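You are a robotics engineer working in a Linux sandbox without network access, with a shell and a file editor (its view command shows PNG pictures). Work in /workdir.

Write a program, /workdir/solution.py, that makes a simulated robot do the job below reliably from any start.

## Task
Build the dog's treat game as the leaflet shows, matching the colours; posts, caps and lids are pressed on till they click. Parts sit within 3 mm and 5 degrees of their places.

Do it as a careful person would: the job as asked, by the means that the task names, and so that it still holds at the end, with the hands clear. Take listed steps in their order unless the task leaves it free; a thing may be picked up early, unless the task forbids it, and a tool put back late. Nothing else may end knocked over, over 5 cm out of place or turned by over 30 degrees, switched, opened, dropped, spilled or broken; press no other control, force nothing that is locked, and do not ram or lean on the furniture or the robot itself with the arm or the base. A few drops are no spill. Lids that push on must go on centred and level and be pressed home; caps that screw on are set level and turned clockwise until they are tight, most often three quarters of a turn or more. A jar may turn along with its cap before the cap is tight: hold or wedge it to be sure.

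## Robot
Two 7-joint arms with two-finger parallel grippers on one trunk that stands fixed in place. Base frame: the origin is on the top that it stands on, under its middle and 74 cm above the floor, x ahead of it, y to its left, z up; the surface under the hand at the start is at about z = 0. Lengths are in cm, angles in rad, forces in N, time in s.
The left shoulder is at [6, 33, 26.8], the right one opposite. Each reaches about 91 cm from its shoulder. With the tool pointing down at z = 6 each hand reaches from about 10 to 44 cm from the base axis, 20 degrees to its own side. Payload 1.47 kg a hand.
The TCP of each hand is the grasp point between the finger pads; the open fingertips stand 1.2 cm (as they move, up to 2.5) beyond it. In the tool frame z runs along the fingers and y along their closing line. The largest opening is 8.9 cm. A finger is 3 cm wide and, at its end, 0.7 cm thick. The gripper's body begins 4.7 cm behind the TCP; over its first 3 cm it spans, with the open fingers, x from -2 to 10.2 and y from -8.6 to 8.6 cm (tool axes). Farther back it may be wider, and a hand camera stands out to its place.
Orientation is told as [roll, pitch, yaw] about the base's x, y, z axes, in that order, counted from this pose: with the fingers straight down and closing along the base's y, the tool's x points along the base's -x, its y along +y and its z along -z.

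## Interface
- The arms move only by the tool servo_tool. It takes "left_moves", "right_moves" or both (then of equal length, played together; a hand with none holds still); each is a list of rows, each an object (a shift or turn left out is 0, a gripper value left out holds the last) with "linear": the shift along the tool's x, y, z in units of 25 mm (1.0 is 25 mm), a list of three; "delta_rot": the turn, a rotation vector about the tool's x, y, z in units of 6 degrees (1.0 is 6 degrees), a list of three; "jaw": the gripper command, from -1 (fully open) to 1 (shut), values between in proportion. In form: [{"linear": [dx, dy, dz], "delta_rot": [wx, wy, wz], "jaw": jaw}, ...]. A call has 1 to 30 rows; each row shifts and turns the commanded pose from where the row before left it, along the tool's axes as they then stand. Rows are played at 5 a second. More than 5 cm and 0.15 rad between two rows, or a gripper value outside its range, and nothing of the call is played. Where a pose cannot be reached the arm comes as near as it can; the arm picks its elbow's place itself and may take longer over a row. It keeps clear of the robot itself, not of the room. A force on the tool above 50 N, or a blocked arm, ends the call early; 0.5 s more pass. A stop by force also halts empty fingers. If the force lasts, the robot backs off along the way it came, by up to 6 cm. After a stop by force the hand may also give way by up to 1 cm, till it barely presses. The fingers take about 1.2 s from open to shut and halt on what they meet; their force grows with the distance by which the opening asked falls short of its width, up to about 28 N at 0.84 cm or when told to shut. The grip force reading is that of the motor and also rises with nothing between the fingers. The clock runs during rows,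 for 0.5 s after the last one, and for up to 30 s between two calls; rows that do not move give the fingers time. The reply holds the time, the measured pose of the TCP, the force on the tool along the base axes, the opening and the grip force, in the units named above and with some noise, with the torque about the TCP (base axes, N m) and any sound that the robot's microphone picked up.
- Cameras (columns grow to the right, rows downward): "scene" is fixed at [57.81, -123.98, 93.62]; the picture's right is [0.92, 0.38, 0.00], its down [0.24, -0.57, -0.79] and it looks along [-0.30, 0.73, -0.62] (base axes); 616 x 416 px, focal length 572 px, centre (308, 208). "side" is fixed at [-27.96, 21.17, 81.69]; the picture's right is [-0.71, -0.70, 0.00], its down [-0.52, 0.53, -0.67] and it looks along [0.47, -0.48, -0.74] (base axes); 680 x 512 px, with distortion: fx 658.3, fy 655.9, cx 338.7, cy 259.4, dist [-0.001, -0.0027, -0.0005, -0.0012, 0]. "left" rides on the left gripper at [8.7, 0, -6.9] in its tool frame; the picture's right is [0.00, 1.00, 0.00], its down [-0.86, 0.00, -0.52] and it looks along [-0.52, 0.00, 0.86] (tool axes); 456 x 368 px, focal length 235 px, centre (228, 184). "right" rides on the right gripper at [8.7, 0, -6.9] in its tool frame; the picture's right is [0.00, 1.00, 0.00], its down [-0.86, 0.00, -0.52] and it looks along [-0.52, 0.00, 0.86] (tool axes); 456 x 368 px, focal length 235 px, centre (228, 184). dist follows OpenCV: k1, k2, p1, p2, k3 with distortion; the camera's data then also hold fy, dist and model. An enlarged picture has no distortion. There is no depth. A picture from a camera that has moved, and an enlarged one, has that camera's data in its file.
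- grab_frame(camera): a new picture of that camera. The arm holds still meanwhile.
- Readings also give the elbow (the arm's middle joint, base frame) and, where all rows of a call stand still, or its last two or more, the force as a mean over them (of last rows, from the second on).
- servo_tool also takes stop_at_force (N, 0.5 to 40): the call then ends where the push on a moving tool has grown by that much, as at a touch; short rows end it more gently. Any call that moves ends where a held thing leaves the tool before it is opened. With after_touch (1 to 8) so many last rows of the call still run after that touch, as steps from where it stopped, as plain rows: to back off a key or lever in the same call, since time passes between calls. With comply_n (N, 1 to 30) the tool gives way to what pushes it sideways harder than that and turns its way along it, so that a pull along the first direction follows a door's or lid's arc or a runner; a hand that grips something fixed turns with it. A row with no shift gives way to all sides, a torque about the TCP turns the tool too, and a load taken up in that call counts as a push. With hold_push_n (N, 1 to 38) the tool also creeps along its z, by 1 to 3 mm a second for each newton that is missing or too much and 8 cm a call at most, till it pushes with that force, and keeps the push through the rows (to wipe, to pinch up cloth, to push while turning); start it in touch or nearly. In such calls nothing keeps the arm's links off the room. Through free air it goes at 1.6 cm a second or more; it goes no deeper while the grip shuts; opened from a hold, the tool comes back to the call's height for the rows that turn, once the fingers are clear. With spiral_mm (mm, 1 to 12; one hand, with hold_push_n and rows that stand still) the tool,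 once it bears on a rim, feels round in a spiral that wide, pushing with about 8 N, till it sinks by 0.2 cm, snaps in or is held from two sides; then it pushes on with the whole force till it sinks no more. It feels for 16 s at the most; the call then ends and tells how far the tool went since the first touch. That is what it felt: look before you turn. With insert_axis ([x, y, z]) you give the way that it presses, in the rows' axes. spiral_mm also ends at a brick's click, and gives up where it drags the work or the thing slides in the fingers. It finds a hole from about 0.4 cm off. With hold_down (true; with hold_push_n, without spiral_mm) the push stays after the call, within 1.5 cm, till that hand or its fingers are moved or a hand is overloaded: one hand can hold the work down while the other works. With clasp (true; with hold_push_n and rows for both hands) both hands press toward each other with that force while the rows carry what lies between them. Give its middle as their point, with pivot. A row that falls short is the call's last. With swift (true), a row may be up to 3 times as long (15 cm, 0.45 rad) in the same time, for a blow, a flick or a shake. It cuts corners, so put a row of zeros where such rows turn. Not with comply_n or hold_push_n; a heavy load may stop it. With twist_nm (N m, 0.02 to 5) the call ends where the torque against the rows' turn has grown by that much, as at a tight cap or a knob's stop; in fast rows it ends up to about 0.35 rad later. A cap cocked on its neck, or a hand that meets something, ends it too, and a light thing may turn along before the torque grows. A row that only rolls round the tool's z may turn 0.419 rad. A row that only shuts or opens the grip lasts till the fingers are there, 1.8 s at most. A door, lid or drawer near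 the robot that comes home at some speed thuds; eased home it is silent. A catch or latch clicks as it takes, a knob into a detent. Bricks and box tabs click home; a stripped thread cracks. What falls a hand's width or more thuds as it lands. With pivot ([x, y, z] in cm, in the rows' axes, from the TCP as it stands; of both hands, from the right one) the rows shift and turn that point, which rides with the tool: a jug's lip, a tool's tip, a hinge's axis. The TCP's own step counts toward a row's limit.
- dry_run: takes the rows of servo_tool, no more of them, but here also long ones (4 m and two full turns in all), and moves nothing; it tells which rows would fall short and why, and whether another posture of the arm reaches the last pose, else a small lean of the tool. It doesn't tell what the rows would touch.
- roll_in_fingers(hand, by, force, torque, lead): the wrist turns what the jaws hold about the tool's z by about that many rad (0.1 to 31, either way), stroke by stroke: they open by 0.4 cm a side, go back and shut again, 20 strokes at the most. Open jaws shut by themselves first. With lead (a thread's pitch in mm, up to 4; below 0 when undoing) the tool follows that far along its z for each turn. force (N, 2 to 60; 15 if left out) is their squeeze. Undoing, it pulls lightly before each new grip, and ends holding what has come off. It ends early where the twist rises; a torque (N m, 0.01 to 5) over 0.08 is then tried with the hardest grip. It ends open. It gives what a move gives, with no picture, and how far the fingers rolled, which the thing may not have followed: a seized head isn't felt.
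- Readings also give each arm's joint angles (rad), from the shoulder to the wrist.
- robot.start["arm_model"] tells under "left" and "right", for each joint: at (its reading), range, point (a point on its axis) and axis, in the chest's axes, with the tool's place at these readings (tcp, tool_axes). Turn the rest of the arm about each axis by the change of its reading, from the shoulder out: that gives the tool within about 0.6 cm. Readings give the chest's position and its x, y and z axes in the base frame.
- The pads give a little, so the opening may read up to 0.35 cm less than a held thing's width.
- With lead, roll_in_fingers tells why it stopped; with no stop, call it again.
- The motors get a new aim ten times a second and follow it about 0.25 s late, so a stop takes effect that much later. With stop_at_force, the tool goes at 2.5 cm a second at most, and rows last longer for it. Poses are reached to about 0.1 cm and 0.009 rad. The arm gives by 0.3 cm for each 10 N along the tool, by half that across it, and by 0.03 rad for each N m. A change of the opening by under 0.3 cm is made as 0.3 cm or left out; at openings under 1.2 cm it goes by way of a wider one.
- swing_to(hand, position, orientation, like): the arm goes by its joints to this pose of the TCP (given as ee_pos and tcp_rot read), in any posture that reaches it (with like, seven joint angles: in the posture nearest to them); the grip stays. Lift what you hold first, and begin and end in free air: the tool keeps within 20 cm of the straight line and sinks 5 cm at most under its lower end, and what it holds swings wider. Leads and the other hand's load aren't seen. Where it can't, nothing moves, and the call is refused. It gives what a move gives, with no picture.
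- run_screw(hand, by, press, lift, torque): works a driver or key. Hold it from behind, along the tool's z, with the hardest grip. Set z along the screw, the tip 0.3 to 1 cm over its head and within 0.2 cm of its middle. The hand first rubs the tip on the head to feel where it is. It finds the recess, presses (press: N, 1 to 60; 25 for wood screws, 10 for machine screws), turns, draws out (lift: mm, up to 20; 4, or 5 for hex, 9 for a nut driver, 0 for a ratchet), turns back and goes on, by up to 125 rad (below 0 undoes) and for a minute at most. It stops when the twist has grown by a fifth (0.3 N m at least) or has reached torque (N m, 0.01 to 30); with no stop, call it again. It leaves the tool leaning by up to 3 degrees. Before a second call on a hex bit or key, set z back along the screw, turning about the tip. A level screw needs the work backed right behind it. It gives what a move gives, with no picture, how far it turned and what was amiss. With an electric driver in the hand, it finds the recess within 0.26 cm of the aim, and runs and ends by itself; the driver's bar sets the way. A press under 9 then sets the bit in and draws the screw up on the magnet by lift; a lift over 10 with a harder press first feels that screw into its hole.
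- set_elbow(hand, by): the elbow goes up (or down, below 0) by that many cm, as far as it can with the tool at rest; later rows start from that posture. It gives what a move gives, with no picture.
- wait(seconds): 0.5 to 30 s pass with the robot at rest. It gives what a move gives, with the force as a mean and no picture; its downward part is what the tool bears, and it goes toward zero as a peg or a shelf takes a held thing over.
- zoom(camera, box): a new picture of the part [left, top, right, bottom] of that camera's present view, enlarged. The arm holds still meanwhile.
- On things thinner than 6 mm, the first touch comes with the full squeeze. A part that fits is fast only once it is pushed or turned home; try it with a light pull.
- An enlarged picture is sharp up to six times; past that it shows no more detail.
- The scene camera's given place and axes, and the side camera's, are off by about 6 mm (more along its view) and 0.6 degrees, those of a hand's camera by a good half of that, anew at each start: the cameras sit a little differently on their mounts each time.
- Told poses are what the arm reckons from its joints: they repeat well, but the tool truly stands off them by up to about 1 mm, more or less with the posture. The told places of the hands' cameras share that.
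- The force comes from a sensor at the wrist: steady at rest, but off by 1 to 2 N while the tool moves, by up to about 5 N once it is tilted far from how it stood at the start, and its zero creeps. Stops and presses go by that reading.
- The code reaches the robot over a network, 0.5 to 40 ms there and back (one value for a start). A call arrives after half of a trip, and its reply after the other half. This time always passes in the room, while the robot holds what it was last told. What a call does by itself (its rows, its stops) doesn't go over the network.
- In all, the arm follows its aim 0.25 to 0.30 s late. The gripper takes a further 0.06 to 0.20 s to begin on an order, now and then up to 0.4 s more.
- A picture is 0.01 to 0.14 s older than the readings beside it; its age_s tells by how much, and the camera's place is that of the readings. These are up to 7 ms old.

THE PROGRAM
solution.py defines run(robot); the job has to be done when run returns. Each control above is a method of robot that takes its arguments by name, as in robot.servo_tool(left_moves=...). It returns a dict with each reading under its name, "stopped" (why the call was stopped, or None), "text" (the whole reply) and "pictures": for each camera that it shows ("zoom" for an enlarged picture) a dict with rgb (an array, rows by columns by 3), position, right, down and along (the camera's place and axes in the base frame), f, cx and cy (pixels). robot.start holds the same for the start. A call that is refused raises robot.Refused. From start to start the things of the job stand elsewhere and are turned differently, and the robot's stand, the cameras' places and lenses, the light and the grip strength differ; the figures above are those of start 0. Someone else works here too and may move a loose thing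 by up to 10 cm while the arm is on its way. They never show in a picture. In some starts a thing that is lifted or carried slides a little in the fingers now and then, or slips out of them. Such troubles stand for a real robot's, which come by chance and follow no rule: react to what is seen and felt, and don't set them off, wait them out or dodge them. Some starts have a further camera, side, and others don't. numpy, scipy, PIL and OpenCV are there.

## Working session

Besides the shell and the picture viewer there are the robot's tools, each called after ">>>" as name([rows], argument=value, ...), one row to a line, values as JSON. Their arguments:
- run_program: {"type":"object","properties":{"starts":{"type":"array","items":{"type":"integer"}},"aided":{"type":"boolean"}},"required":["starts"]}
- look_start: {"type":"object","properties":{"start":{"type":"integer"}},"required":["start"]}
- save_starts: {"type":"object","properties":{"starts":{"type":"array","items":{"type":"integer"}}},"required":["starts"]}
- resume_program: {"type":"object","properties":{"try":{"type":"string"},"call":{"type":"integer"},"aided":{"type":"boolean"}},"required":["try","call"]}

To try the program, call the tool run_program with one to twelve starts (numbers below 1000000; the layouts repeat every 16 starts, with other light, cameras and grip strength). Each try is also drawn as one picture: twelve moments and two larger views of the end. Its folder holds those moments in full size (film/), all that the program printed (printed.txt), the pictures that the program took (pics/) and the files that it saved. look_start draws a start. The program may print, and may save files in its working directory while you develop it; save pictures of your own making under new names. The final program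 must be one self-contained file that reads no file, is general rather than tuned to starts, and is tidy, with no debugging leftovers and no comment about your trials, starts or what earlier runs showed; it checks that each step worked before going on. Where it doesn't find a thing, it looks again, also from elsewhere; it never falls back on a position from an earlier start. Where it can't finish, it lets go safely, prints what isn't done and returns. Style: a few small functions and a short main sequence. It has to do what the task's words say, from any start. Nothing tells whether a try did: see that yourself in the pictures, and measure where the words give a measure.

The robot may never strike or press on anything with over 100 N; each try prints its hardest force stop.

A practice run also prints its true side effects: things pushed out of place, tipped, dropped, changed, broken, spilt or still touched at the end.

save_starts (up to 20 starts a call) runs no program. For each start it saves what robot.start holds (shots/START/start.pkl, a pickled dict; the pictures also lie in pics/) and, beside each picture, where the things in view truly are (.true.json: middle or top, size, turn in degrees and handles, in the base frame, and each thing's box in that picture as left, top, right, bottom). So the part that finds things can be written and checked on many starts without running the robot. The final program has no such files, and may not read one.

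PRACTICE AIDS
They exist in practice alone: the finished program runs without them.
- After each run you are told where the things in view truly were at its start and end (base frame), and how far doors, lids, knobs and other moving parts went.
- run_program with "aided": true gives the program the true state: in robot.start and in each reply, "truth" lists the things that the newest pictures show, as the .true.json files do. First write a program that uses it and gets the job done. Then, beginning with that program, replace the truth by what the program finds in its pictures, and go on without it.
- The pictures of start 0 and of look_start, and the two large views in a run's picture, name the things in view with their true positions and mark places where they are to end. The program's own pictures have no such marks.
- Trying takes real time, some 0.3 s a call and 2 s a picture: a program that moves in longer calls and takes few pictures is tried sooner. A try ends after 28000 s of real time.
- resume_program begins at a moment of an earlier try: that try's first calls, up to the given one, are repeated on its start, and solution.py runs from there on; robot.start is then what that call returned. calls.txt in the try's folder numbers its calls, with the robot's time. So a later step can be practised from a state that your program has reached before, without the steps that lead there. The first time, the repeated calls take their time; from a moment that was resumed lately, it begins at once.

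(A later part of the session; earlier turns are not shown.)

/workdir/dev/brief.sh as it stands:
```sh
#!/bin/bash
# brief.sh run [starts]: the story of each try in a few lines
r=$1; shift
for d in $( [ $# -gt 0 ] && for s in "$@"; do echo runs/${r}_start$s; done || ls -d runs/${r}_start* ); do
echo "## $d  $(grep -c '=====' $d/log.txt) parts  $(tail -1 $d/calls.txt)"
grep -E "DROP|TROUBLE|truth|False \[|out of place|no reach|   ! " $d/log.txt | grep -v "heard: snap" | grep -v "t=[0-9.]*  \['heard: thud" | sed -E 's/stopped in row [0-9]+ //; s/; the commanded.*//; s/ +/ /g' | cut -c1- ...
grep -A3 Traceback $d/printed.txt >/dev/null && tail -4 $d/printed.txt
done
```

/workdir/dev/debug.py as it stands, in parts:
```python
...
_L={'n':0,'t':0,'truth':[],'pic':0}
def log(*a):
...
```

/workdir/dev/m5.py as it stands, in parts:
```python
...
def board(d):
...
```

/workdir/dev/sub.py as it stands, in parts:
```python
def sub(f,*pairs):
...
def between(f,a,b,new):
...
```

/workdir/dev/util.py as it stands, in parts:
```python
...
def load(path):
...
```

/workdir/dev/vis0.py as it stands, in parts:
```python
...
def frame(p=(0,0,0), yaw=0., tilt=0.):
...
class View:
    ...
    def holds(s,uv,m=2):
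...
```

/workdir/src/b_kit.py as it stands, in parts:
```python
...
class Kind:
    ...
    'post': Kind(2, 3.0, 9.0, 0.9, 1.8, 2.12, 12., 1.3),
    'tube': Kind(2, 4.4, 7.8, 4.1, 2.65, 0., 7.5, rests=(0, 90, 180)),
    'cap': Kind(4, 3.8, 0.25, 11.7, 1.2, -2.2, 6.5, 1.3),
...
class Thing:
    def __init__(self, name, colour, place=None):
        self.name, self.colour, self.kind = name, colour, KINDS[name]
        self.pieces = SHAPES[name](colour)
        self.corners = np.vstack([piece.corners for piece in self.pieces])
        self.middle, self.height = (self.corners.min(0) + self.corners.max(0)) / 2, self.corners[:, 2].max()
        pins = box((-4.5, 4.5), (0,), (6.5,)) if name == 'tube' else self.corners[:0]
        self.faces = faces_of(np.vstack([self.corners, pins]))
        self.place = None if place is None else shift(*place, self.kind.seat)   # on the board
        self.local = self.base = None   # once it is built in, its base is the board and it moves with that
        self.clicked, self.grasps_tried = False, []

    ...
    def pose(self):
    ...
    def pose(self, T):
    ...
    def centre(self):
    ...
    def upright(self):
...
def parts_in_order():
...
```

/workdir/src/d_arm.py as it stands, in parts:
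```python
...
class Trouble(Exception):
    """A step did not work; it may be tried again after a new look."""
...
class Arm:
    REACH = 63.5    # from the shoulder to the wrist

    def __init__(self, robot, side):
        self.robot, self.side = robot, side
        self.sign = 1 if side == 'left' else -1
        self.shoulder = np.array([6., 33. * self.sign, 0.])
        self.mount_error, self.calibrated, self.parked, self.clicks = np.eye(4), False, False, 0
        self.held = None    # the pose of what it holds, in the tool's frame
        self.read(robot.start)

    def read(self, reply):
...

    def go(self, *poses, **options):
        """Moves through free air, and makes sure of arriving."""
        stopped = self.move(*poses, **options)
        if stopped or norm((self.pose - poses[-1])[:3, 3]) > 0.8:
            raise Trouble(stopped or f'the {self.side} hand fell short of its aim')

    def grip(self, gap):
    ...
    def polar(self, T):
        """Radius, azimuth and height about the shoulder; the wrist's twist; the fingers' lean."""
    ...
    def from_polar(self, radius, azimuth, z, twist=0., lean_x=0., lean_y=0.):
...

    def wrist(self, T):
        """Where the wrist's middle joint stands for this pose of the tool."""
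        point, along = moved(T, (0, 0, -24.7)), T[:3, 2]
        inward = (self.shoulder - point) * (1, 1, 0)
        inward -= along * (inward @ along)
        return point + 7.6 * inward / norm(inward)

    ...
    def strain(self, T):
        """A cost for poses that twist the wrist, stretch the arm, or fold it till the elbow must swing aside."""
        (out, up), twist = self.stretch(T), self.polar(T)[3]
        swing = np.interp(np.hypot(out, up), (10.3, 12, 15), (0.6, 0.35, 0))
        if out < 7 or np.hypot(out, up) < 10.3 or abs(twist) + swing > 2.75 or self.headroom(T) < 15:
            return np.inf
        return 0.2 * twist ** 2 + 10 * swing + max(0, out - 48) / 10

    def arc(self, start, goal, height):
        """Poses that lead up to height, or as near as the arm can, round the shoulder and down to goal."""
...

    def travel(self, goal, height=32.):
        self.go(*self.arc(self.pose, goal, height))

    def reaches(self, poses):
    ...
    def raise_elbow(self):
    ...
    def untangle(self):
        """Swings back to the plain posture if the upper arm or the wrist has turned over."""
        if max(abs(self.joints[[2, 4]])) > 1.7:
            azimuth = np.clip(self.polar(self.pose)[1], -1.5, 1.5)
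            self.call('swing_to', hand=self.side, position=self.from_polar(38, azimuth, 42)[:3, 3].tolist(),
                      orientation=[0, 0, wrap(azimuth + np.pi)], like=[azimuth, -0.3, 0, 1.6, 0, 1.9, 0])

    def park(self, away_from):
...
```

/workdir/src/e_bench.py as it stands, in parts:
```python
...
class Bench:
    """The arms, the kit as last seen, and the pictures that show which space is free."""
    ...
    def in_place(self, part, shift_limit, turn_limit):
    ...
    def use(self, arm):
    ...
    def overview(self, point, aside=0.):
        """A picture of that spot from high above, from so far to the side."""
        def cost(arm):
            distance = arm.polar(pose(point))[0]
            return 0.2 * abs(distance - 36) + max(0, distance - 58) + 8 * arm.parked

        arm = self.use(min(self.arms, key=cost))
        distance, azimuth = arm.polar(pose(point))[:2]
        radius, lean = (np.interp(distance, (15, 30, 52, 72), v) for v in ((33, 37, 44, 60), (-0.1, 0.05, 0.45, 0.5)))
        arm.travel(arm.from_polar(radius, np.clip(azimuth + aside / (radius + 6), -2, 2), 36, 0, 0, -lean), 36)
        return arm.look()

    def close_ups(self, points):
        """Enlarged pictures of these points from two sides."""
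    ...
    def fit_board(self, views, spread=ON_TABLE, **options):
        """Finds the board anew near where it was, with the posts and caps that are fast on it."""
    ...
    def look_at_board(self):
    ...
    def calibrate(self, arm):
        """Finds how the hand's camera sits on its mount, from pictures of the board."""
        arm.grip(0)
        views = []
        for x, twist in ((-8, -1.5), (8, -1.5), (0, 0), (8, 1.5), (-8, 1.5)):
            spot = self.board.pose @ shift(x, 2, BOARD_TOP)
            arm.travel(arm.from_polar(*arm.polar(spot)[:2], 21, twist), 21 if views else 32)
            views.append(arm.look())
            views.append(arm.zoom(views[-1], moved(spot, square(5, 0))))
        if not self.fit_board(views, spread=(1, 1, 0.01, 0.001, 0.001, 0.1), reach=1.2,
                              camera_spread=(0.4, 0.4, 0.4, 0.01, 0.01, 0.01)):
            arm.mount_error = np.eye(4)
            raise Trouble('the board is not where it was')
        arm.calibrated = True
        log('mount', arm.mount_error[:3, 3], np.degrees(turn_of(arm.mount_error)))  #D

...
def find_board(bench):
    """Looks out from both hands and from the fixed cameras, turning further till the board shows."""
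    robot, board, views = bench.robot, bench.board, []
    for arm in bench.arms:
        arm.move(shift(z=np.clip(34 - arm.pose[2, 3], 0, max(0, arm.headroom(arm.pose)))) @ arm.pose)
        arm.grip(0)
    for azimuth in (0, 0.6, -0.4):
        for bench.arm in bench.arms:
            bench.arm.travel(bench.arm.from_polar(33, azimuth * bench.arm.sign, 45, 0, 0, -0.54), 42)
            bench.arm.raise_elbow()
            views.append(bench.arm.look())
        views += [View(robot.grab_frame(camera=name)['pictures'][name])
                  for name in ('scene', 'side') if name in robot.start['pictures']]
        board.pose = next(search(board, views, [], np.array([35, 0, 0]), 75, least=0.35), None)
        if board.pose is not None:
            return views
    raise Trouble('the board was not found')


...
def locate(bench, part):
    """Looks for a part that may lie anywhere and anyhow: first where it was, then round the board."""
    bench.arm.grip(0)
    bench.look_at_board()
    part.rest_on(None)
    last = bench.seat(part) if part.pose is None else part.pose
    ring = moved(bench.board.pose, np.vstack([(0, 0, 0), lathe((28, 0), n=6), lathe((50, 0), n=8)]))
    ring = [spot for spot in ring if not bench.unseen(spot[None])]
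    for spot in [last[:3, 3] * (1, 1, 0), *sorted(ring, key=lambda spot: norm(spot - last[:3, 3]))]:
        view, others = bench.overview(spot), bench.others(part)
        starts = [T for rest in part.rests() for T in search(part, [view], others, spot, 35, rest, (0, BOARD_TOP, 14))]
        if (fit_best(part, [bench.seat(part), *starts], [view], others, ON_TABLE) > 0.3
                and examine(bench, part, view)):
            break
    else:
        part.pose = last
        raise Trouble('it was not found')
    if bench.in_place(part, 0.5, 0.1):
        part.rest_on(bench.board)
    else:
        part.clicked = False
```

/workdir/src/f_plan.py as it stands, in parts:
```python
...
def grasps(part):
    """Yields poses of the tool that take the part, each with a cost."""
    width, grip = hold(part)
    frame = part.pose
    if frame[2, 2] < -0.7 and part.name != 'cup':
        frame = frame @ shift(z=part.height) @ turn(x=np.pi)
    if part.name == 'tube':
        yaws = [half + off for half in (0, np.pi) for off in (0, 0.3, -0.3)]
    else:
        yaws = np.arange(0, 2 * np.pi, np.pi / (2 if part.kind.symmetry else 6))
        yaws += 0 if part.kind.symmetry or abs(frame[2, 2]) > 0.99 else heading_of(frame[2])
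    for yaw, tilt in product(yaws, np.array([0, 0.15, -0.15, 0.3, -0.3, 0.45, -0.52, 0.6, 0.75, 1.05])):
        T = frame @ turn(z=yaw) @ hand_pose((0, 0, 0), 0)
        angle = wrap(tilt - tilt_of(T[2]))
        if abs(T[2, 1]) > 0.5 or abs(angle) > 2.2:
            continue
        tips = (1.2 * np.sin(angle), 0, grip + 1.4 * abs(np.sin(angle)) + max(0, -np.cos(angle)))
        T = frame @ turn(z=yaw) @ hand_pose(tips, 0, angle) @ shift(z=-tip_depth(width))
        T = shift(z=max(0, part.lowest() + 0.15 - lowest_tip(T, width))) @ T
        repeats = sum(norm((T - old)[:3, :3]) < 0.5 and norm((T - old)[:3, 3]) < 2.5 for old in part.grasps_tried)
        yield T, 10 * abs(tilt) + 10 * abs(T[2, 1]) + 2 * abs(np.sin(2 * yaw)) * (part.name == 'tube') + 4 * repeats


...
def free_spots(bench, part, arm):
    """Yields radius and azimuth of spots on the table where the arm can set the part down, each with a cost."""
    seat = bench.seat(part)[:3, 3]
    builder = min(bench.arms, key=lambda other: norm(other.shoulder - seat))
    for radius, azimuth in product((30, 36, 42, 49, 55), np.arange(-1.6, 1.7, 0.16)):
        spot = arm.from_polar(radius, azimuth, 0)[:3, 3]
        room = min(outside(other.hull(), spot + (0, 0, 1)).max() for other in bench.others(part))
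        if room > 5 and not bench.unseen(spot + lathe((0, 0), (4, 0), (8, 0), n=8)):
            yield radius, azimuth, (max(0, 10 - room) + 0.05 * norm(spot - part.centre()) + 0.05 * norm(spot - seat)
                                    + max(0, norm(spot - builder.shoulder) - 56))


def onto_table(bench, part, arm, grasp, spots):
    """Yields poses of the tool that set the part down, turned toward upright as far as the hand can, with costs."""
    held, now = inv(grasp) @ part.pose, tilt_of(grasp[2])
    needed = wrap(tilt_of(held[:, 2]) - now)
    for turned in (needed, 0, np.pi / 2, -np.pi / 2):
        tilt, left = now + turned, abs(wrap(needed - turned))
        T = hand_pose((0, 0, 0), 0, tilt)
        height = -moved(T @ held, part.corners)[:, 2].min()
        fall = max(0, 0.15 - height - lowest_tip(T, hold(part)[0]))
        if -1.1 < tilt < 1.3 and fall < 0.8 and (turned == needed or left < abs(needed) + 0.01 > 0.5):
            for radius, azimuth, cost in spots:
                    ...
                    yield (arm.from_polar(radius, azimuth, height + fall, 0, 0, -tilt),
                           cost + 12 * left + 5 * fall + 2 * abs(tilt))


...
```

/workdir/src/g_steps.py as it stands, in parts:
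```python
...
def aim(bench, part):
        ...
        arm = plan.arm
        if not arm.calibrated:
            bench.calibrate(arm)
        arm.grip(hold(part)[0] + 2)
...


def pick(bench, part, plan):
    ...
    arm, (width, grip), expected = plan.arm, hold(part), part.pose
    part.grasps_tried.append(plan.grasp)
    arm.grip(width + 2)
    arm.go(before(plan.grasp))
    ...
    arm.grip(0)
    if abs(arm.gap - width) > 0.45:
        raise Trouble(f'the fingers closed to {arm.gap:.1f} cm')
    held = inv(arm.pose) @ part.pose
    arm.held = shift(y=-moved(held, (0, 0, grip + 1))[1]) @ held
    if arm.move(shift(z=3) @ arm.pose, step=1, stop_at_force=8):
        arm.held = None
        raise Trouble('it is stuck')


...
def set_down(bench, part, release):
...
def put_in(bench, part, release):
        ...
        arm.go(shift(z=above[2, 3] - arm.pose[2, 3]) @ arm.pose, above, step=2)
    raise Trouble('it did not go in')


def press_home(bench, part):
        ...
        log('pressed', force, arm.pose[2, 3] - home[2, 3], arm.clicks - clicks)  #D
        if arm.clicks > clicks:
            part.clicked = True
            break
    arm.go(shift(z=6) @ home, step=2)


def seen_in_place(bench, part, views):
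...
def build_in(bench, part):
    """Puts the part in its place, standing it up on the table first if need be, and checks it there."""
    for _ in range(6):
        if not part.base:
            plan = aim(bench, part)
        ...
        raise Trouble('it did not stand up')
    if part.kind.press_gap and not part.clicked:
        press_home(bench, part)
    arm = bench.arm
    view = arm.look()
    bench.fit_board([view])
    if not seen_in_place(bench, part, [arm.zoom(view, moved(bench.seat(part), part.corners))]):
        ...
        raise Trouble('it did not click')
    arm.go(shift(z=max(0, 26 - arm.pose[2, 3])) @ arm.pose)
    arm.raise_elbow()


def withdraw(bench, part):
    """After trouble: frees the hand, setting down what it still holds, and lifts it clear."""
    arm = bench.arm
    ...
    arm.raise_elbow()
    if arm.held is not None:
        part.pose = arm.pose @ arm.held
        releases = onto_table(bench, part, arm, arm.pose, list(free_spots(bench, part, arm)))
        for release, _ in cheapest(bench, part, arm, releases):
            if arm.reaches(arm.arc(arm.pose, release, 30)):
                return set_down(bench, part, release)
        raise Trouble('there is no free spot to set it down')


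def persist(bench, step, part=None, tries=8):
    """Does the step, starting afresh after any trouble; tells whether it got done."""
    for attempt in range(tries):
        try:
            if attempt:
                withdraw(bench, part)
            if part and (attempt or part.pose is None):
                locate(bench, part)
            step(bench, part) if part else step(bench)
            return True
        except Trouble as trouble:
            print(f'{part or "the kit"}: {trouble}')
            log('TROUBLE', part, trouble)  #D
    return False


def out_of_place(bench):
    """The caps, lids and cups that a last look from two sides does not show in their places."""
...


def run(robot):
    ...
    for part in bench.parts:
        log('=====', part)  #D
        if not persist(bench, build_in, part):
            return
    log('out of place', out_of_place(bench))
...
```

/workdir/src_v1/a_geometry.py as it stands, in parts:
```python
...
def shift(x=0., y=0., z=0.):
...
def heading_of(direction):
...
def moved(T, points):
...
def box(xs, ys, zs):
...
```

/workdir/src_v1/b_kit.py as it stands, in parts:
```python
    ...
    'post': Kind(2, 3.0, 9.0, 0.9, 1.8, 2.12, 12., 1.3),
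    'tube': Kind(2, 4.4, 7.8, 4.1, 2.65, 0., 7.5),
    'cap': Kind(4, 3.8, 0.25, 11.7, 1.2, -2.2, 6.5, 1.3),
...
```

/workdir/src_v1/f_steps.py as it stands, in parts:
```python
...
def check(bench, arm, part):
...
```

```bash
cd /workdir; grep -h "^pressed" runs/01[2-7]*/log.txt | awk '{print $2,$4}' | sort | uniq -c; grep -h "^pressed" runs/01[2-7]*/log.txt | awk '$4==0' | head -20; cp -r src src_v2
cat > dev/e7.py <<'E'
exec(open('/workdir/dev/sub.py').read())
sub('b_kit.py',
("    'tube': Kind(2, 4.4, 7.8, 4.1, 2.65, 0., 7.5, rests=(0, 90, 180)),","    'tube': Kind(2, 4.4, 7.8, 4.1, 2.65, 0., 7.5),"),
("        self.clicked, self.grasps_tried = False, []","        self.clicked, self.presses = False, 0"))
sub('d_arm.py',
("    REACH = 63.5    # from the shoulder to the wrist\n","    REACH = 63.5    # from the shoulder to the wrist\n    INWARD = 1.3    # how far it can swing toward the middle and stay well clear of the trunk\n"),
("        self.held = None    # the pose of what it holds, in the tool's frame\n","        self.held = None    # the pose of what it holds, in the tool's frame\n        self.mishaps = []   # poses at which something went wrong\n"),
("""            raise Trouble(stopped or f'the {self.side} hand fell short of its aim')
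""","""            self.fail(poses[-1], stopped or f'the {self.side} hand fell short of its aim')

    def fail(self, T, reason):
        self.mishaps.append(T)
        raise Trouble(reason)
"""),
("""        return 0.2 * twist ** 2 + 10 * swing + max(0, out - 48) / 10
""","""        mishaps = sum(norm((T - old)[:3, :3]) < 0.5 and norm((T - old)[:3, 3]) < 15 for old in self.mishaps)
        return 0.2 * twist ** 2 + 10 * swing + max(0, out - 48) / 10 + 4 * mishaps
"""),
("""    def travel(self, goal, height=32.):
        self.go(*self.arc(self.pose, goal, height))
""","""    def travel(self, goal, height=32., **options):
        if abs(self.joints[2]) > 0.4:
            self.raise_elbow()
        self.go(*self.arc(self.pose, goal, height), **options)
"""),
("""    def go(self, *poses, **options):""","""    def go(self, *poses, within=0.8, **options):"""),
("norm((self.pose - poses[-1])[:3, 3]) > 0.8:","norm((self.pose - poses[-1])[:3, 3]) > within:"),
("""    def wrist(self, T):""","""    def clear_of_trunk(self, azimuth, margin=0.):
        return self.sign * np.clip(self.sign * azimuth, margin - self.INWARD, 2)

    def wrist(self, T):"""),
("azimuth = np.clip(self.polar(self.pose)[1], -1.5, 1.5)","azimuth = self.clear_of_trunk(self.polar(self.pose)[1])"),
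)
sub('e_bench.py',
("""        distance, azimuth = arm.polar(pose(point))[:2]
        radius, lean = (np.interp(distance, (15, 30, 52, 72), v) for v in ((33, 37, 44, 60), (-0.1, 0.05, 0.45, 0.5)))
        arm.travel(arm.from_polar(radius, np.clip(azimuth + aside / (radius + 6), -2, 2), 36, 0, 0, -lean), 36)
""","""        distance, bearing = arm.polar(pose(point))[:2]
        radius, lean = (np.interp(distance, (15, 30, 52, 72), v) for v in ((33, 37, 44, 60), (-0.1, 0.05, 0.45, 0.5)))
        azimuth = arm.clear_of_trunk(bearing, abs(aside) / (radius + 6)) + aside / (radius + 6)
        sideways = distance * np.sin(bearing - azimuth) / 80
        arm.travel(arm.from_polar(radius, azimuth, 36, 0, sideways, -lean), 36, within=np.inf)
"""),
("""            arm.travel(arm.from_polar(*arm.polar(spot)[:2], 21, twist), 21 if views else 32)
""","""            radius, azimuth = arm.polar(spot)[:2]
            arm.travel(arm.from_polar(min(radius, 62), azimuth, 21, twist), 21 if views else 32, within=np.inf)
"""),
("""    if bench.in_place(part, 0.5, 0.1):
""","""    if bench.in_place(part, *((2, np.inf) if part.clicked else (0.5, 0.1))):
"""),
)
sub('f_plan.py',
("""    if part.name == 'tube':
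        yaws = [half + off for half in (0, np.pi) for off in (0, 0.3, -0.3)]
    else:
        yaws = np.arange(0, 2 * np.pi, np.pi / (2 if part.kind.symmetry else 6))
        yaws += 0 if part.kind.symmetry or abs(frame[2, 2]) > 0.99 else heading_of(frame[2])
""","""    if part.name in ('post', 'cap'):
        yaws = np.arange(0, 2 * np.pi, np.pi / 2)
    elif part.name == 'tube' and part.upright():
        yaws = [half + off for half in (0, np.pi) for off in (0, 0.3, -0.3)]
    else:
        yaws = np.arange(0, 2 * np.pi, np.pi / 6) + (heading_of(frame[2]) if abs(frame[2, 2]) < 0.99 else 0)
"""),
("""        repeats = sum(norm((T - old)[:3, :3]) < 0.5 and norm((T - old)[:3, 3]) < 2.5 for old in part.grasps_tried)
        yield T, 10 * abs(tilt) + 10 * abs(T[2, 1]) + 2 * abs(np.sin(2 * yaw)) * (part.name == 'tube') + 4 * repeats
""","""        yield T, 10 * abs(tilt) + 10 * abs(T[2, 1]) + 2 * abs(np.sin(2 * yaw)) * (part.name == 'tube')
"""),
("product((30, 36, 42, 49, 55), np.arange(-1.6, 1.7, 0.16)):","product((30, 36, 42, 49, 55), arm.sign * np.arange(-arm.INWARD, 1.7, 0.14)):"),
("""                           cost + 12 * left + 5 * fall + 2 * abs(tilt))""","""                           cost + left * (12 + max(0, radius - 45) / 2) + 5 * fall + 2 * abs(tilt))"""),
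)
sub('g_steps.py',
("        if not arm.calibrated:\n","        if plan.final and not arm.calibrated:\n"),
("    part.grasps_tried.append(plan.grasp)\n",""),
("        raise Trouble(f'the fingers closed to {arm.gap:.1f} cm')","        arm.fail(plan.grasp, f'the fingers closed to {arm.gap:.1f} cm')"),
("        raise Trouble('it is stuck')","        arm.fail(plan.grasp, 'it is stuck')"),
("    raise Trouble('it did not go in')","    arm.fail(release, 'it did not go in')"),
("""        if arm.clicks > clicks:
            part.clicked = True
            break
""","""        if arm.clicks > clicks:
            break
    part.presses += 1
    part.clicked = arm.clicks > clicks
"""),
("""    if part.kind.press_gap and not part.clicked:
        raise Trouble('it did not click')
""","""    if part.kind.press_gap and not part.clicked:
        if part.presses < 3:
            raise Trouble('it did not click')
        print(f'{part}: it is pressed right down, but no click was heard')
"""),
("""            log('TROUBLE', part, trouble)  #D
    return False
""","""            log_trouble(bench, part, trouble)  #D
    return False
"""),
("""    for attempt in range(tries):
        try:
""","""    for arm in bench.arms:
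        arm.mishaps.clear()
    for attempt in range(tries):
        try:
"""),
)
between('g_steps.py',"def out_of_place(bench):",None,'''def check(bench):
    """Takes a last look from two sides, and marks as lost what has left its place."""
    bench.arm.grip(0)
    bench.look_at_board()
    views = bench.close_ups(moved(bench.board.pose, box((-14.5, 14.5), (-8.5, 8.5), (0, 14))))
    bench.fit_board(views)
    lost = [part for part in bench.parts if part.name not in ('post', 'tube') and not seen_in_place(bench, part, views)]
    log('out of place', *lost)  #D
    for part in lost:
        part.base, part.local, part.done = None, None, False


def clear_hands(bench):
    bench.use(bench.arm).park(bench.board.centre())


def run(robot):
    bench = Bench(robot)
    if persist(bench, survey, tries=3):
        for _ in range(3):
            if not all(part.done or persist(bench, build_in, part) for part in bench.parts):
                break
            persist(bench, check, tries=2)
            if all(part.done for part in bench.parts):
                break
        persist(bench, clear_hands, tries=2)
    missing = [str(part) for part in bench.parts if not part.done]
    print('Not done: ' + ', '.join(missing) if missing else 'The game is built.')
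''')
sub('b_kit.py',("self.clicked, self.presses = False, 0","self.presses, self.clicked, self.done = 0, False, False"))
sub('g_steps.py',("""    arm.go(shift(z=max(0, 26 - arm.pose[2, 3])) @ arm.pose)
    arm.raise_elbow()
""","""    arm.go(shift(z=max(0, 26 - arm.pose[2, 3])) @ arm.pose)
    arm.raise_elbow()
    part.done = True
"""),("""    for _ in range(6):
        if not part.base:""","""    log('=====', part)  #D
    for _ in range(6):
        if not part.base:"""))
E
python3 dev/e7.py
```

```text
      7 22 0
     63 22 1
      7 32 1
pressed 22 0.52 0
pressed 22 0.60 0
pressed 22 0.54 0
pressed 22 0.15 0
pressed 22 0.18 0
pressed 22 0.15 0
pressed 22 0.12 0
```

```bash
cd /workdir; cat > dev/e8.py <<'E'
exec(open('/workdir/dev/sub.py').read())
between('g_steps.py',"    if arm.held is not None:\n        part.pose = arm.pose @ arm.held\n        releases","def check(bench):",'''    if arm.held is not None:
        set_down(bench, part, part.taken_from @ inv(arm.held))


def persist(bench, step, part=None, tries=8):
    """Does the step, starting afresh after any trouble; tells whether it got done."""
    for arm in bench.arms:
        arm.mishaps.clear()
    for attempt in range(tries + 1):
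        try:
            if attempt:
                withdraw(bench, part)
            if attempt < tries:
                if part and (attempt or part.pose is None):
                    locate(bench, part)
                step(bench, part) if part else step(bench)
                return True
        except Trouble as trouble:
            print(f'{part or "the kit"}: {trouble}')
            log_trouble(bench, part, trouble)  #D
    return False


''')
sub('g_steps.py',("    held = inv(arm.pose) @ part.pose\n    arm.held = shift","    held, part.taken_from = inv(arm.pose) @ part.pose, part.pose\n    arm.held = shift"),
('"""After trouble: frees the hand, setting down what it still holds, and lifts it clear."""','"""After trouble: lifts the hand clear, and puts back what it still holds."""'))
sub('b_kit.py',("        self.presses, self.clicked","        self.taken_from = None          # its pose when it was last picked up\n        self.presses, self.clicked"))
E
python3 dev/e8.py
cat >> dev/debug.py <<'E'
def log_trouble(bench,part,trouble):
    import pickle
    _L['n']+=1
    log('TROUBLE',_L['n'],f"t={_L['t']}",part,trouble)
    def vw(v): return dict(told=v.told,f=v.f,centre=v.centre,size=v.size,free=np.packbits(v.free>0.5),side=v.arm and v.arm.side)
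    pickle.dump(dict(board=bench.board.pose,parts=[(p.pose,bool(p.base),p.clicked) for p in bench.parts],part=part and bench.parts.index(part),truth=_L['truth'],
        arms=[{k:v for k,v in vars(a).items() if k!='robot'} for a in bench.arms],views=[vw(v) for v in bench.overviews]),open(f"trouble{_L['n']}.pkl",'wb'))
E
cat >> dev/lib.py <<'E'
def log(*a): print(*[f'{x:.2f}' if isinstance(x,(float,np.floating)) else x for x in a])
def load_bench(f):
    import pickle
    d=pickle.load(open(f,'rb')); b=object.__new__(Bench); b.board,b.parts=Thing('board','wood'),parts_in_order(); b.board.pose=d['board']
    for p,(T,base,c) in zip(b.parts,d['parts']):
        p.base=b.board if base else None; p.clicked=c
        if T is not None: p.pose=T
    b.arms=[]
    for a in d['arms']:
        x=object.__new__(Arm); vars(x).update(a); b.arms.append(x)
    b.arm=b.arms[1]; b.overviews=[]
    for v in d['views']:
        x=object.__new__(View); vars(x).update(v); x.arm={'left':b.arms[0],'right':b.arms[1],None:None}[v['side']]
        x.free=np.float32(np.unpackbits(v['free'])[:np.prod(v['size'])].reshape(v['size'][::-1])); b.overviews.append(x)
    return b,(b.parts[d['part']] if d['part'] is not None else None),d['truth']
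E
sed -i 's/grep -c .=====. $d\/log.txt/grep ===== $d\/log.txt | uniq | wc -l/' dev/brief.sh
python3 dev/build.py dev/x3.py; python3 dev/t4.py 0 3 7 12 2>&1 | tail
```

```text
1322 lines
/workdir/dev/t4.py:23: RuntimeWarning: invalid value encountered in arccos
  if last[3]>2.5 or pl.arm.side=='left': out.append(f"{p.name}{p.colour[0]}/{pl.arm.side[0]}:{last[3]:.0f}(t{np.arccos(-pl.grasp[2,2]):.2f},w{last[6][3]:.1f})")
0 cupg/r:7(t0.00,w2.3) cupg/r:6(t0.30,w-1.4) 14s
3 postr/l:5(t0.00,w0.7) posty/l:6(t0.45,w0.8) postb/l:0(t0.00,w0.9) tubep/l:0(t0.00,w0.7) tubep/r:4(t0.00,w-0.6) capr/l:6(t0.00,w0.7) capy/l:7(t0.45,w0.8) capb/l:3(tnan,w0.9) lido/l:4(t0.15,w0.7) lido/l:9(t0.60,w0.9) cupg/l:2(t0.00,w1.6) cupg/l:2(t0.15,w1.7) cupg/l:2(t0.00,w1.9) 17s
7 cupg/r:4(t0.30,w1.2) cupg/r:10(t0.75,w-1.4) 14s
12 cupg/r:8(t0.60,w-1.5) cupg/r:7(t0.45,w1.8) 17s
```

>>> run_program(starts=[3,7,9,12,14,10,13,2], aided=true)

```text
start 3: the program ran to its end; ended at 803 s after 513 calls; force stops 0; side effects: none; picture: runs/018_start3/film.png
truly, at the start (base frame, cm): treat game board middle [45.2, -0.8, 1.4], turned -178.0 degrees; green cup middle [22.8, -10.5, 2.3], turned 19.0 degrees; green cup middle [20.9, -0.6, 2.3], turned 19.0 degrees; green cup middle [5.1, 9.0, 2.3], turned -20.0 degrees; treat tube middle [22.2, 13.1, 5.0], turned 158.0 degrees; treat tube middle [12.1, 20.8, 5.0], turned 178.0 degrees; red post middle [69.6, 23.4, 6.0], turned -176.0 degrees; red post cap middle [71.7, 12.4, 1.0], turned -146.0 degrees; yellow post middle [79.2, 10.2, 6.0], turned 150.0 degrees; yellow post cap middle [79.0, 3.6, 1.0], turned 159.0 degrees; blue post middle [61.4, 17.6, 6.0], turned 154.0 degrees; blue post cap middle [65.3, 5.8, 1.0], turned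 179.0 degrees; orange lid middle [69.0, -0.8, 0.8], turned -6.0 degrees; orange lid middle [79.7, -6.1, 0.8], turned -12.0 degrees; leaflet middle [55.3, -25.9, 13.3], turned -167.0 degrees
truly, at the end (base frame, cm): treat game board middle [45.3, -0.7, 1.4], turned -178.0 degrees; green cup middle [22.8, -11.0, 2.3], turned 18.0 degrees; green cup middle [19.8, 0.3, 2.3], turned 19.0 degrees; green cup middle [5.1, 9.0, 2.3], turned -20.0 degrees; treat tube middle [25.0, -1.7, 2.2], turned 133.0 degrees; treat tube middle [12.1, 20.8, 5.0], turned 178.0 degrees; red post middle [55.0, -4.3, 6.9], turned -178.0 degrees; red post cap middle [73.3, 10.0, 1.0], turned -156.0 degrees; yellow post middle [45.4, -4.7, 6.9], turned -178.0 degrees; yellow post cap middle [79.0, 3.6, 1.0], turned 159.0 degrees; blue post middle [35.8, -5.0, 6.9], turned -178.0 degrees; blue post cap middle [65.3, 5.8, 1.0], turned 179.0 degrees; orange lid middle [69.0, -0.8, 0.8], turned -6.0 degrees; orange lid middle [79.7, -6.1, 0.8], turned -12.0 degrees
blue post: test drop
tube: test drop
tube: it is not where it was
tube: it was not made out
tube: it is not where it was
tube: it is not where it was
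tube: it was not made out
tube: it is not where it was
tube: stopped in row 8 (left hand): the force on the tool changed by as much as was asked; the commanded pose now lies on the row's line, as far along as the tool got
Not done: tube, tube, red cap, yellow cap, blue cap, orange lid, orange lid, green cup, green cup, green cup

start 7: the program ran to its end; ended at 3271 s after 3298 calls; force stops 0; side effects: none; picture: runs/018_start7/film.png
truly, at the start (base frame, cm): treat game board middle [24.6, -23.3, 1.4], turned -103.0 degrees; green cup middle [33.8, -45.8, 2.3], turned 106.0 degrees; green cup middle [22.3, -47.2, 2.3], turned 97.0 degrees; green cup middle [39.9, -58.5, 2.3], turned 108.0 degrees; treat tube middle [14.1, -49.5, 5.0], turned -105.0 degrees; treat tube middle [21.9, -62.7, 5.0], turned -78.0 degrees; red post middle [12.3, 11.4, 6.0], turned -73.0 degrees; red post cap middle [23.7, 15.0, 1.0], turned -122.0 degrees; yellow post middle [11.7, 2.5, 6.0], turned -120.0 degrees; yellow post cap middle [41.4, -5.9, 1.0], turned -70.0 degrees; blue post middle [21.4, -2.9, 6.0], turned -90.0 degrees; blue post cap middle [29.1, -0.6, 1.0], turned -88.0 degrees; orange lid middle [43.2, 2.1, 0.8], turned 85.0 degrees; orange lid middle [33.4, 10.6, 0.8], turned 118.0 degrees; leaflet middle [59.7, -24.2, 13.3], turned -93.0 degrees
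truly, at the end (base frame, cm): treat game board middle [24.8, -23.1, 1.4], turned -103.0 degrees; green cup middle [20.7, -21.9, 4.2], turned -122.0 degrees; green cup middle [22.9, -12.6, 4.2], turned -92.0 degrees; green cup middle [28.1, -49.9, 1.8], turned -34.0 degrees; treat tube middle [27.6, -28.8, 9.1], turned 77.0 degrees; treat tube middle [29.8, -19.4, 9.1], turned 77.0 degrees; red post middle [31.0, -14.6, 6.9], turned -103.0 degrees; red post cap middle [31.0, -14.7, 12.7], turned -13.0 degrees; yellow post middle [28.7, -24.0, 6.9], turned -104.0 degrees; yellow post cap middle [28.7, -24.0, 12.8], turned 166.0 degrees; blue post middle [26.5, -33.3, 6.9], turned -104.0 degrees; blue post cap middle [26.5, -33.3, 12.7], turned -104.0 degrees; orange lid middle [27.6, -28.8, 13.8], turned -49.0 degrees; orange lid middle [29.8, -19.4, 13.8], turned -94.0 degrees
red post: it slipped out of the fingers
red cap: test drop
yellow cap: test drop
yellow cap: stopped in row 1 (right hand): the force on the tool changed by as much as was asked; the commanded pose now lies on the row's line, as far along as the tool got
orange lid: test drop
orange lid: test drop
green cup: test drop
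green cup: it did not stand up
green cup: it did not stand up
green cup: it did not stand up
green cup: it did not stand up
green cup: it slipped out of the fingers
green cup: it did not stand up
green cup: it slipped out of the fingers
Not done: green cup

start 9: the program ran to its end; ended at 747 s after 617 calls; force stops 0; side effects: none; picture: runs/018_start9/film.png
truly, at the start (base frame, cm): treat game board middle [30.5, -23.7, 1.4], turned -65.0 degrees; green cup middle [35.3, -45.9, 2.3], turned 59.0 degrees; green cup middle [42.7, -54.3, 2.3], turned 80.0 degrees; green cup middle [40.4, -64.8, 2.3], turned 73.0 degrees; treat tube middle [20.0, -48.1, 5.0], turned -56.0 degrees; treat tube middle [21.4, -62.2, 5.0], turned -77.0 degrees; red post middle [9.9, 0.2, 6.0], turned -96.0 degrees; red post cap middle [19.6, 15.5, 1.0], turned -74.0 degrees; yellow post middle [11.4, 5.5, 6.0], turned -101.0 degrees; yellow post cap middle [22.1, 9.0, 1.0], turned -86.0 degrees; blue post middle [11.4, -11.7, 6.0], turned -68.0 degrees; blue post cap middle [15.6, -2.6, 1.0], turned -88.0 degrees; orange lid middle [37.4, -0.4, 0.8], turned 92.0 degrees; orange lid middle [46.2, 1.2, 0.8], turned 77.0 degrees; leaflet middle [62.1, -24.0, 13.3], turned -90.0 degrees
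truly, at the end (base frame, cm): treat game board middle [30.9, -23.9, 1.4], turned -66.0 degrees; green cup middle [35.3, -45.9, 2.3], turned 59.0 degrees; green cup middle [42.7, -54.3, 2.3], turned 80.0 degrees; green cup middle [40.4, -64.8, 2.3], turned 73.0 degrees; treat tube middle [20.0, -48.1, 5.0], turned -56.0 degrees; treat tube middle [21.4, -62.2, 5.0], turned -77.0 degrees; red post middle [30.7, -13.6, 6.9], turned -66.0 degrees; red post cap middle [19.7, 15.5, 1.0], turned -74.0 degrees; yellow post middle [34.6, -22.3, 6.9], turned -66.0 degrees; yellow post cap middle [22.1, 9.0, 1.0], turned -86.0 degrees; blue post middle [0.7, -17.4, 1.5], turned 5.0 degrees; blue post cap middle [16.6, -7.1, 1.0], turned -88.0 degrees; orange lid middle [37.4, -0.4, 0.8], turned 92.0 degrees; orange lid middle [46.2, 1.2, 0.8], turned 77.0 degrees
red post: test drop
yellow post: it is not where it was
yellow post: stopped in row 4 (right hand): the arm was blocked (forearm on something outside); the commanded pose is now the measured one
blue post: test drop
blue post: no hand can move it
blue post: no hand can move it
blue post: no hand can move it
blue post: no hand can move it
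blue post: no hand can move it
blue post: no hand can move it
blue post: no hand can move it
Not done: blue post, tube, tube, red cap, yellow cap, blue cap, orange lid, orange lid, green cup, green cup, green cup

start 12: the program ran to its end; ended at 2875 s after 1824 calls; force stops 0; side effects: none; picture: runs/018_start12/film.png
truly, at the start (base frame, cm): treat game board middle [24.1, -23.1, 1.4], turned -79.0 degrees; green cup middle [30.7, -44.8, 2.3], turned 97.0 degrees; green cup middle [31.8, -56.4, 2.3], turned 90.0 degrees; green cup middle [42.1, -64.8, 2.3], turned 105.0 degrees; treat tube middle [21.9, -48.2, 5.0], turned -98.0 degrees; treat tube middle [13.6, -63.8, 5.0], turned -114.0 degrees; red post middle [10.1, 0.3, 6.0], turned -111.0 degrees; red post cap middle [24.1, 13.1, 1.0], turned -93.0 degrees; yellow post middle [17.0, 8.7, 6.0], turned -114.0 degrees; yellow post cap middle [29.3, 3.2, 1.0], turned -63.0 degrees; blue post middle [17.6, -0.8, 6.0], turned -77.0 degrees; blue post cap middle [39.2, -9.8, 1.0], turned -109.0 degrees; orange lid middle [47.8, -3.0, 0.8], turned 78.0 degrees; orange lid middle [37.2, 14.5, 0.8], turned 83.0 degrees; leaflet middle [56.4, -37.3, 13.3], turned -107.0 degrees
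truly, at the end (base frame, cm): treat game board middle [24.5, -23.0, 1.4], turned -79.0 degrees; green cup middle [20.3, -23.7, 4.2], turned -107.0 degrees; green cup middle [18.3, -14.4, 4.2], turned -48.0 degrees; green cup middle [22.1, -33.3, 4.2], turned -116.0 degrees; treat tube middle [29.4, -27.1, 9.1], turned 101.0 degrees; treat tube middle [27.5, -17.6, 9.1], turned 101.0 degrees; red post middle [26.5, -12.8, 6.9], turned -79.0 degrees; red post cap middle [26.5, -12.8, 12.7], turned -79.0 degrees; yellow post middle [28.4, -22.2, 6.9], turned -79.0 degrees; yellow post cap middle [28.4, -22.2, 12.7], turned 11.0 degrees; blue post middle [30.3, -31.6, 6.9], turned -79.0 degrees; blue post cap middle [30.3, -31.6, 12.7], turned 101.0 degrees; orange lid middle [27.5, -17.6, 13.8], turned -175.0 degrees; orange lid middle [29.4, -27.1, 13.8], turned 125.0 degrees
yellow post: test drop
blue post: test drop
blue post: the fingers closed to 0.0 cm
blue post: it was not made out
tube: test drop
yellow cap: test drop
orange lid: test drop
orange lid: it did not stand up
orange lid: it did not stand up
orange lid: it did not stand up
orange lid: stopped in row 30 (right hand): the arm was blocked (hand on something outside); the commanded pose is now the measured one
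orange lid: it did not stand up
green cup: it was not made out
The game is built.

start 14: the program ran to its end; ended at 2780 s after 1836 calls; force stops 0; side effects: none; picture: runs/018_start14/film.png
truly, at the start (base frame, cm): treat game board middle [24.0, -26.5, 1.4], turned -92.0 degrees; green cup middle [38.2, -35.4, 2.3], turned 62.0 degrees; green cup middle [39.3, -44.3, 2.3], turned 94.0 degrees; green cup middle [33.6, -66.3, 2.3], turned 117.0 degrees; treat tube middle [16.7, -48.6, 5.0], turned -58.0 degrees; treat tube middle [14.0, -62.6, 5.0], turned -85.0 degrees; red post middle [12.4, 9.9, 6.0], turned -83.0 degrees; red post cap middle [21.5, 11.0, 1.0], turned -113.0 degrees; yellow post middle [9.3, -6.2, 6.0], turned -61.0 degrees; yellow post cap middle [41.3, -6.8, 1.0], turned -77.0 degrees; blue post middle [15.0, -7.2, 6.0], turned -61.0 degrees; blue post cap middle [22.6, -6.9, 1.0], turned -103.0 degrees; orange lid middle [37.5, 2.9, 0.8], turned 98.0 degrees; orange lid middle [46.2, 9.8, 0.8], turned 105.0 degrees; leaflet middle [59.2, -32.8, 13.3], turned -83.0 degrees
truly, at the end (base frame, cm): treat game board middle [24.1, -26.6, 1.4], turned -92.0 degrees; green cup middle [19.6, -36.2, 4.2], turned 13.0 degrees; green cup middle [19.8, -26.4, 4.2], turned 19.0 degrees; green cup middle [20.0, -16.9, 4.2], turned 51.0 degrees; treat tube middle [28.2, -22.0, 9.1], turned 88.0 degrees; treat tube middle [28.0, -31.7, 9.1], turned 88.0 degrees; red post middle [28.3, -17.1, 6.9], turned -92.0 degrees; red post cap middle [28.3, -17.1, 12.7], turned 179.0 degrees; yellow post middle [28.1, -26.7, 6.9], turned 88.0 degrees; yellow post cap middle [28.1, -26.7, 12.8], turned -2.0 degrees; blue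 post middle [27.8, -36.3, 6.9], turned -92.0 degrees; blue post cap middle [27.8, -36.3, 12.7], turned 89.0 degrees; orange lid middle [28.0, -31.7, 13.8], turned -56.0 degrees; orange lid middle [28.2, -22.0, 13.8], turned -37.0 degrees
red post: test drop
red post: no hand can move it
red post: it was not made out
red post: it was not made out
red post: it was not made out
red post: it was not made out
tube: test drop
red cap: test drop
orange lid: test drop
orange lid: test drop
orange lid: stopped in row 2 (right hand): the arm was blocked (forearm on something outside); the commanded pose is now the measured one
orange lid: the left hand fell short of its aim
green cup: test drop
green cup: it slipped out of the fingers
green cup: stopped in row 2 (right hand): the arm was blocked (forearm on something outside); the commanded pose is now the measured one
The game is built.

start 10: the program ran to its end; ended at 1517 s after 975 calls; force stops 0; side effects: none; picture: runs/018_start10/film.png
truly, at the start (base frame, cm): treat game board middle [23.7, -23.0, 1.4], turned -81.0 degrees; green cup middle [29.2, -43.3, 2.3], turned 101.0 degrees; green cup middle [35.5, -56.5, 2.3], turned 71.0 degrees; green cup middle [30.6, -66.9, 2.3], turned 81.0 degrees; treat tube middle [18.5, -46.7, 5.0], turned -70.0 degrees; treat tube middle [21.7, -64.3, 5.0], turned -118.0 degrees; red post middle [17.4, 15.8, 6.0], turned -114.0 degrees; red post cap middle [15.8, 6.2, 1.0], turned -51.0 degrees; yellow post middle [8.7, 2.8, 6.0], turned -57.0 degrees; yellow post cap middle [24.3, 4.5, 1.0], turned -85.0 degrees; blue post middle [12.5, -3.2, 6.0], turned -115.0 degrees; blue post cap middle [20.0, -1.6, 1.0], turned -84.0 degrees; orange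 lid middle [43.5, -0.8, 0.8], turned 98.0 degrees; orange lid middle [26.5, 14.3, 0.8], turned 107.0 degrees; leaflet middle [62.0, -23.5, 13.3], turned -98.0 degrees
truly, at the end (base frame, cm): treat game board middle [23.7, -23.0, 1.4], turned -80.0 degrees; green cup middle [46.7, -43.1, 2.3], turned 103.0 degrees; green cup middle [35.5, -56.5, 2.3], turned 71.0 degrees; green cup middle [30.6, -66.9, 2.3], turned 81.0 degrees; treat tube middle [30.4, -44.8, 2.2], turned -23.0 degrees; treat tube middle [26.8, -17.5, 9.1], turned 100.0 degrees; red post middle [26.0, -12.8, 6.9], turned -80.0 degrees; red post cap middle [15.8, 6.2, 1.0], turned -51.0 degrees; yellow post middle [27.6, -22.3, 6.9], turned -80.0 degrees; yellow post cap middle [24.3, 4.5, 1.0], turned -85.0 degrees; blue post middle [29.3, -31.7, 6.9], turned 100.0 degrees; blue post cap middle [20.0, -1.6, 1.0], turned -84.0 degrees; orange lid middle [43.5, -0.8, 0.8], turned 98.0 degrees; orange lid middle [26.5, 14.3, 0.8], turned 107.0 degrees
yellow post: test drop
yellow post: it was not made out
yellow post: it was not made out
yellow post: it was not made out
yellow post: it was not made out
yellow post: it was not made out
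blue post: test drop
tube: it was not made out in the hand
tube: test drop
tube: it is not where it was
tube: it is not where it was
tube: it is not where it was
tube: it is not where it was
tube: it is not where it was
tube: it is not where it was
tube: it is not where it was
Not done: tube, red cap, yellow cap, blue cap, orange lid, orange lid, green cup, green cup, green cup

start 13: the program ran to its end; ended at 635 s after 407 calls; force stops 0; side effects: treat tube1 is still touched; treat tube0 was dropped, not set down; treat tube1 was dropped, not set down; red post was dropped, not set down; picture: runs/018_start13/film.png
truly, at the start (base frame, cm): treat game board middle [25.8, -22.1, 1.4], turned -92.0 degrees; green cup middle [36.2, -43.4, 2.3], turned 86.0 degrees; green cup middle [31.0, -56.7, 2.3], turned 86.0 degrees; green cup middle [30.9, -68.7, 2.3], turned 93.0 degrees; treat tube middle [19.6, -45.2, 5.0], turned -87.0 degrees; treat tube middle [22.0, -57.2, 5.0], turned -82.0 degrees; red post middle [8.4, 6.3, 6.0], turned -56.0 degrees; red post cap middle [17.0, 7.8, 1.0], turned -98.0 degrees; yellow post middle [9.1, -7.3, 6.0], turned -124.0 degrees; yellow post cap middle [20.1, -3.2, 1.0], turned -94.0 degrees; blue post middle [8.5, -15.0, 6.0], turned -67.0 degrees; blue post cap middle [29.9, 1.0, 1.0], turned -88.0 degrees; orange lid middle [41.3, 2.3, 0.8], turned 72.0 degrees; orange lid middle [40.3, 10.6, 0.8], turned 64.0 degrees; leaflet middle [55.0, -24.6, 13.3], turned -81.0 degrees
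truly, at the end (base frame, cm): treat game board middle [25.9, -22.0, 1.4], turned -92.0 degrees; green cup middle [36.2, -43.4, 2.3], turned 86.0 degrees; green cup middle [31.0, -56.7, 2.3], turned 86.0 degrees; green cup middle [30.9, -68.7, 2.3], turned 93.0 degrees; treat tube middle [30.0, -17.4, 9.1], turned 89.0 degrees; treat tube middle [16.1, -59.0, 38.0], turned -77.0 degrees; red post middle [30.1, -12.6, 6.9], turned 88.0 degrees; red post cap middle [17.0, 7.8, 1.0], turned -98.0 degrees; yellow post middle [29.9, -22.1, 6.9], turned -92.0 degrees; yellow post cap middle [20.1, -3.2, 1.0], turned -94.0 degrees; blue post middle [29.6, -31.7, 6.9], turned -92.0 degrees; blue post cap middle [29.9, 1.0, 1.0], turned -88.0 degrees; orange lid middle [41.3, 2.3, 0.8], turned 72.0 degrees; orange lid middle [40.3, 10.6, 0.8], turned 64.0 degrees
red post: test drop
tube: test drop
tube: test drop
tube: it was not made out in the hand
tube: stopped in row 4 (right hand): the force on the tool changed by as much as was asked; the commanded pose now lies on the row's line, as far along as the tool got
tube: stopped in row 4 (right hand): the force on the tool changed by as much as was asked; the commanded pose now lies on the row's line, as far along as the tool got
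tube: stopped in row 4 (right hand): the force on the tool changed by as much as was asked; the commanded pose now lies on the row's line, as far along as the tool got
tube: stopped in row 4 (right hand): the force on the tool changed by as much as was asked; the commanded pose now lies on the row's line, as far along as the tool got
tube: stopped in row 4 (right hand): the force on the tool changed by as much as was asked; the commanded pose now lies on the row's line, as far along as the tool got
tube: stopped in row 4 (right hand): the force on the tool changed by as much as was asked; the commanded pose now lies on the row's line, as far along as the tool got
tube: stopped in row 4 (right hand): the force on the tool changed by as much as was asked; the commanded pose now lies on the row's line, as far along as the tool got
Not done: tube, red cap, yellow cap, blue cap, orange lid, orange lid, green cup, green cup, green cup

start 2: the program ran to its end; ended at 1070 s after 689 calls; force stops 0; side effects: none; picture: runs/018_start2/film.png
truly, at the start (base frame, cm): treat game board middle [27.7, -22.5, 1.4], turned -83.0 degrees; green cup middle [22.9, -48.0, 2.3], turned 89.0 degrees; green cup middle [40.2, -56.3, 2.3], turned 123.0 degrees; green cup middle [34.4, -65.0, 2.3], turned 92.0 degrees; treat tube middle [14.2, -46.1, 5.0], turned -98.0 degrees; treat tube middle [17.2, -61.5, 5.0], turned -114.0 degrees; red post middle [8.6, 5.0, 6.0], turned -65.0 degrees; red post cap middle [26.1, 14.6, 1.0], turned -114.0 degrees; yellow post middle [12.9, -5.1, 6.0], turned -69.0 degrees; yellow post cap middle [25.6, 7.9, 1.0], turned -66.0 degrees; blue post middle [9.9, -11.3, 6.0], turned -129.0 degrees; blue post cap middle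 [18.9, -0.9, 1.0], turned -62.0 degrees; orange lid middle [30.9, -1.8, 0.8], turned 94.0 degrees; orange lid middle [35.7, 13.8, 0.8], turned 70.0 degrees; leaflet middle [56.6, -22.7, 13.3], turned -97.0 degrees
truly, at the end (base frame, cm): treat game board middle [27.9, -22.3, 1.4], turned -82.0 degrees; green cup middle [23.8, -22.8, 4.2], turned -54.0 degrees; green cup middle [22.3, -13.4, 4.2], turned -36.0 degrees; green cup middle [25.1, -32.5, 4.2], turned 53.0 degrees; treat tube middle [32.5, -26.5, 9.1], turned 98.0 degrees; treat tube middle [31.3, -17.0, 9.1], turned 98.0 degrees; red post middle [30.6, -12.3, 6.9], turned -82.0 degrees; red post cap middle [30.6, -12.3, 12.8], turned -82.0 degrees; yellow post middle [31.9, -21.8, 6.9], turned -83.0 degrees; yellow post cap middle [31.9, -21.8, 12.7], turned -172.0 degrees; blue post middle [33.2, -31.3, 6.9], turned 98.0 degrees; blue post cap middle [33.2, -31.3, 12.7], turned 98.0 degrees; orange lid middle [32.6, -26.5, 13.8], turned 136.0 degrees; orange lid middle [31.3, -17.0, 13.8], turned 100.0 degrees
yellow cap: test drop
yellow cap: stopped in row 9 (right hand): the force on the tool changed by as much as was asked; the commanded pose now lies on the row's line, as far along as the tool got
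orange lid: test drop
The game is built.
```

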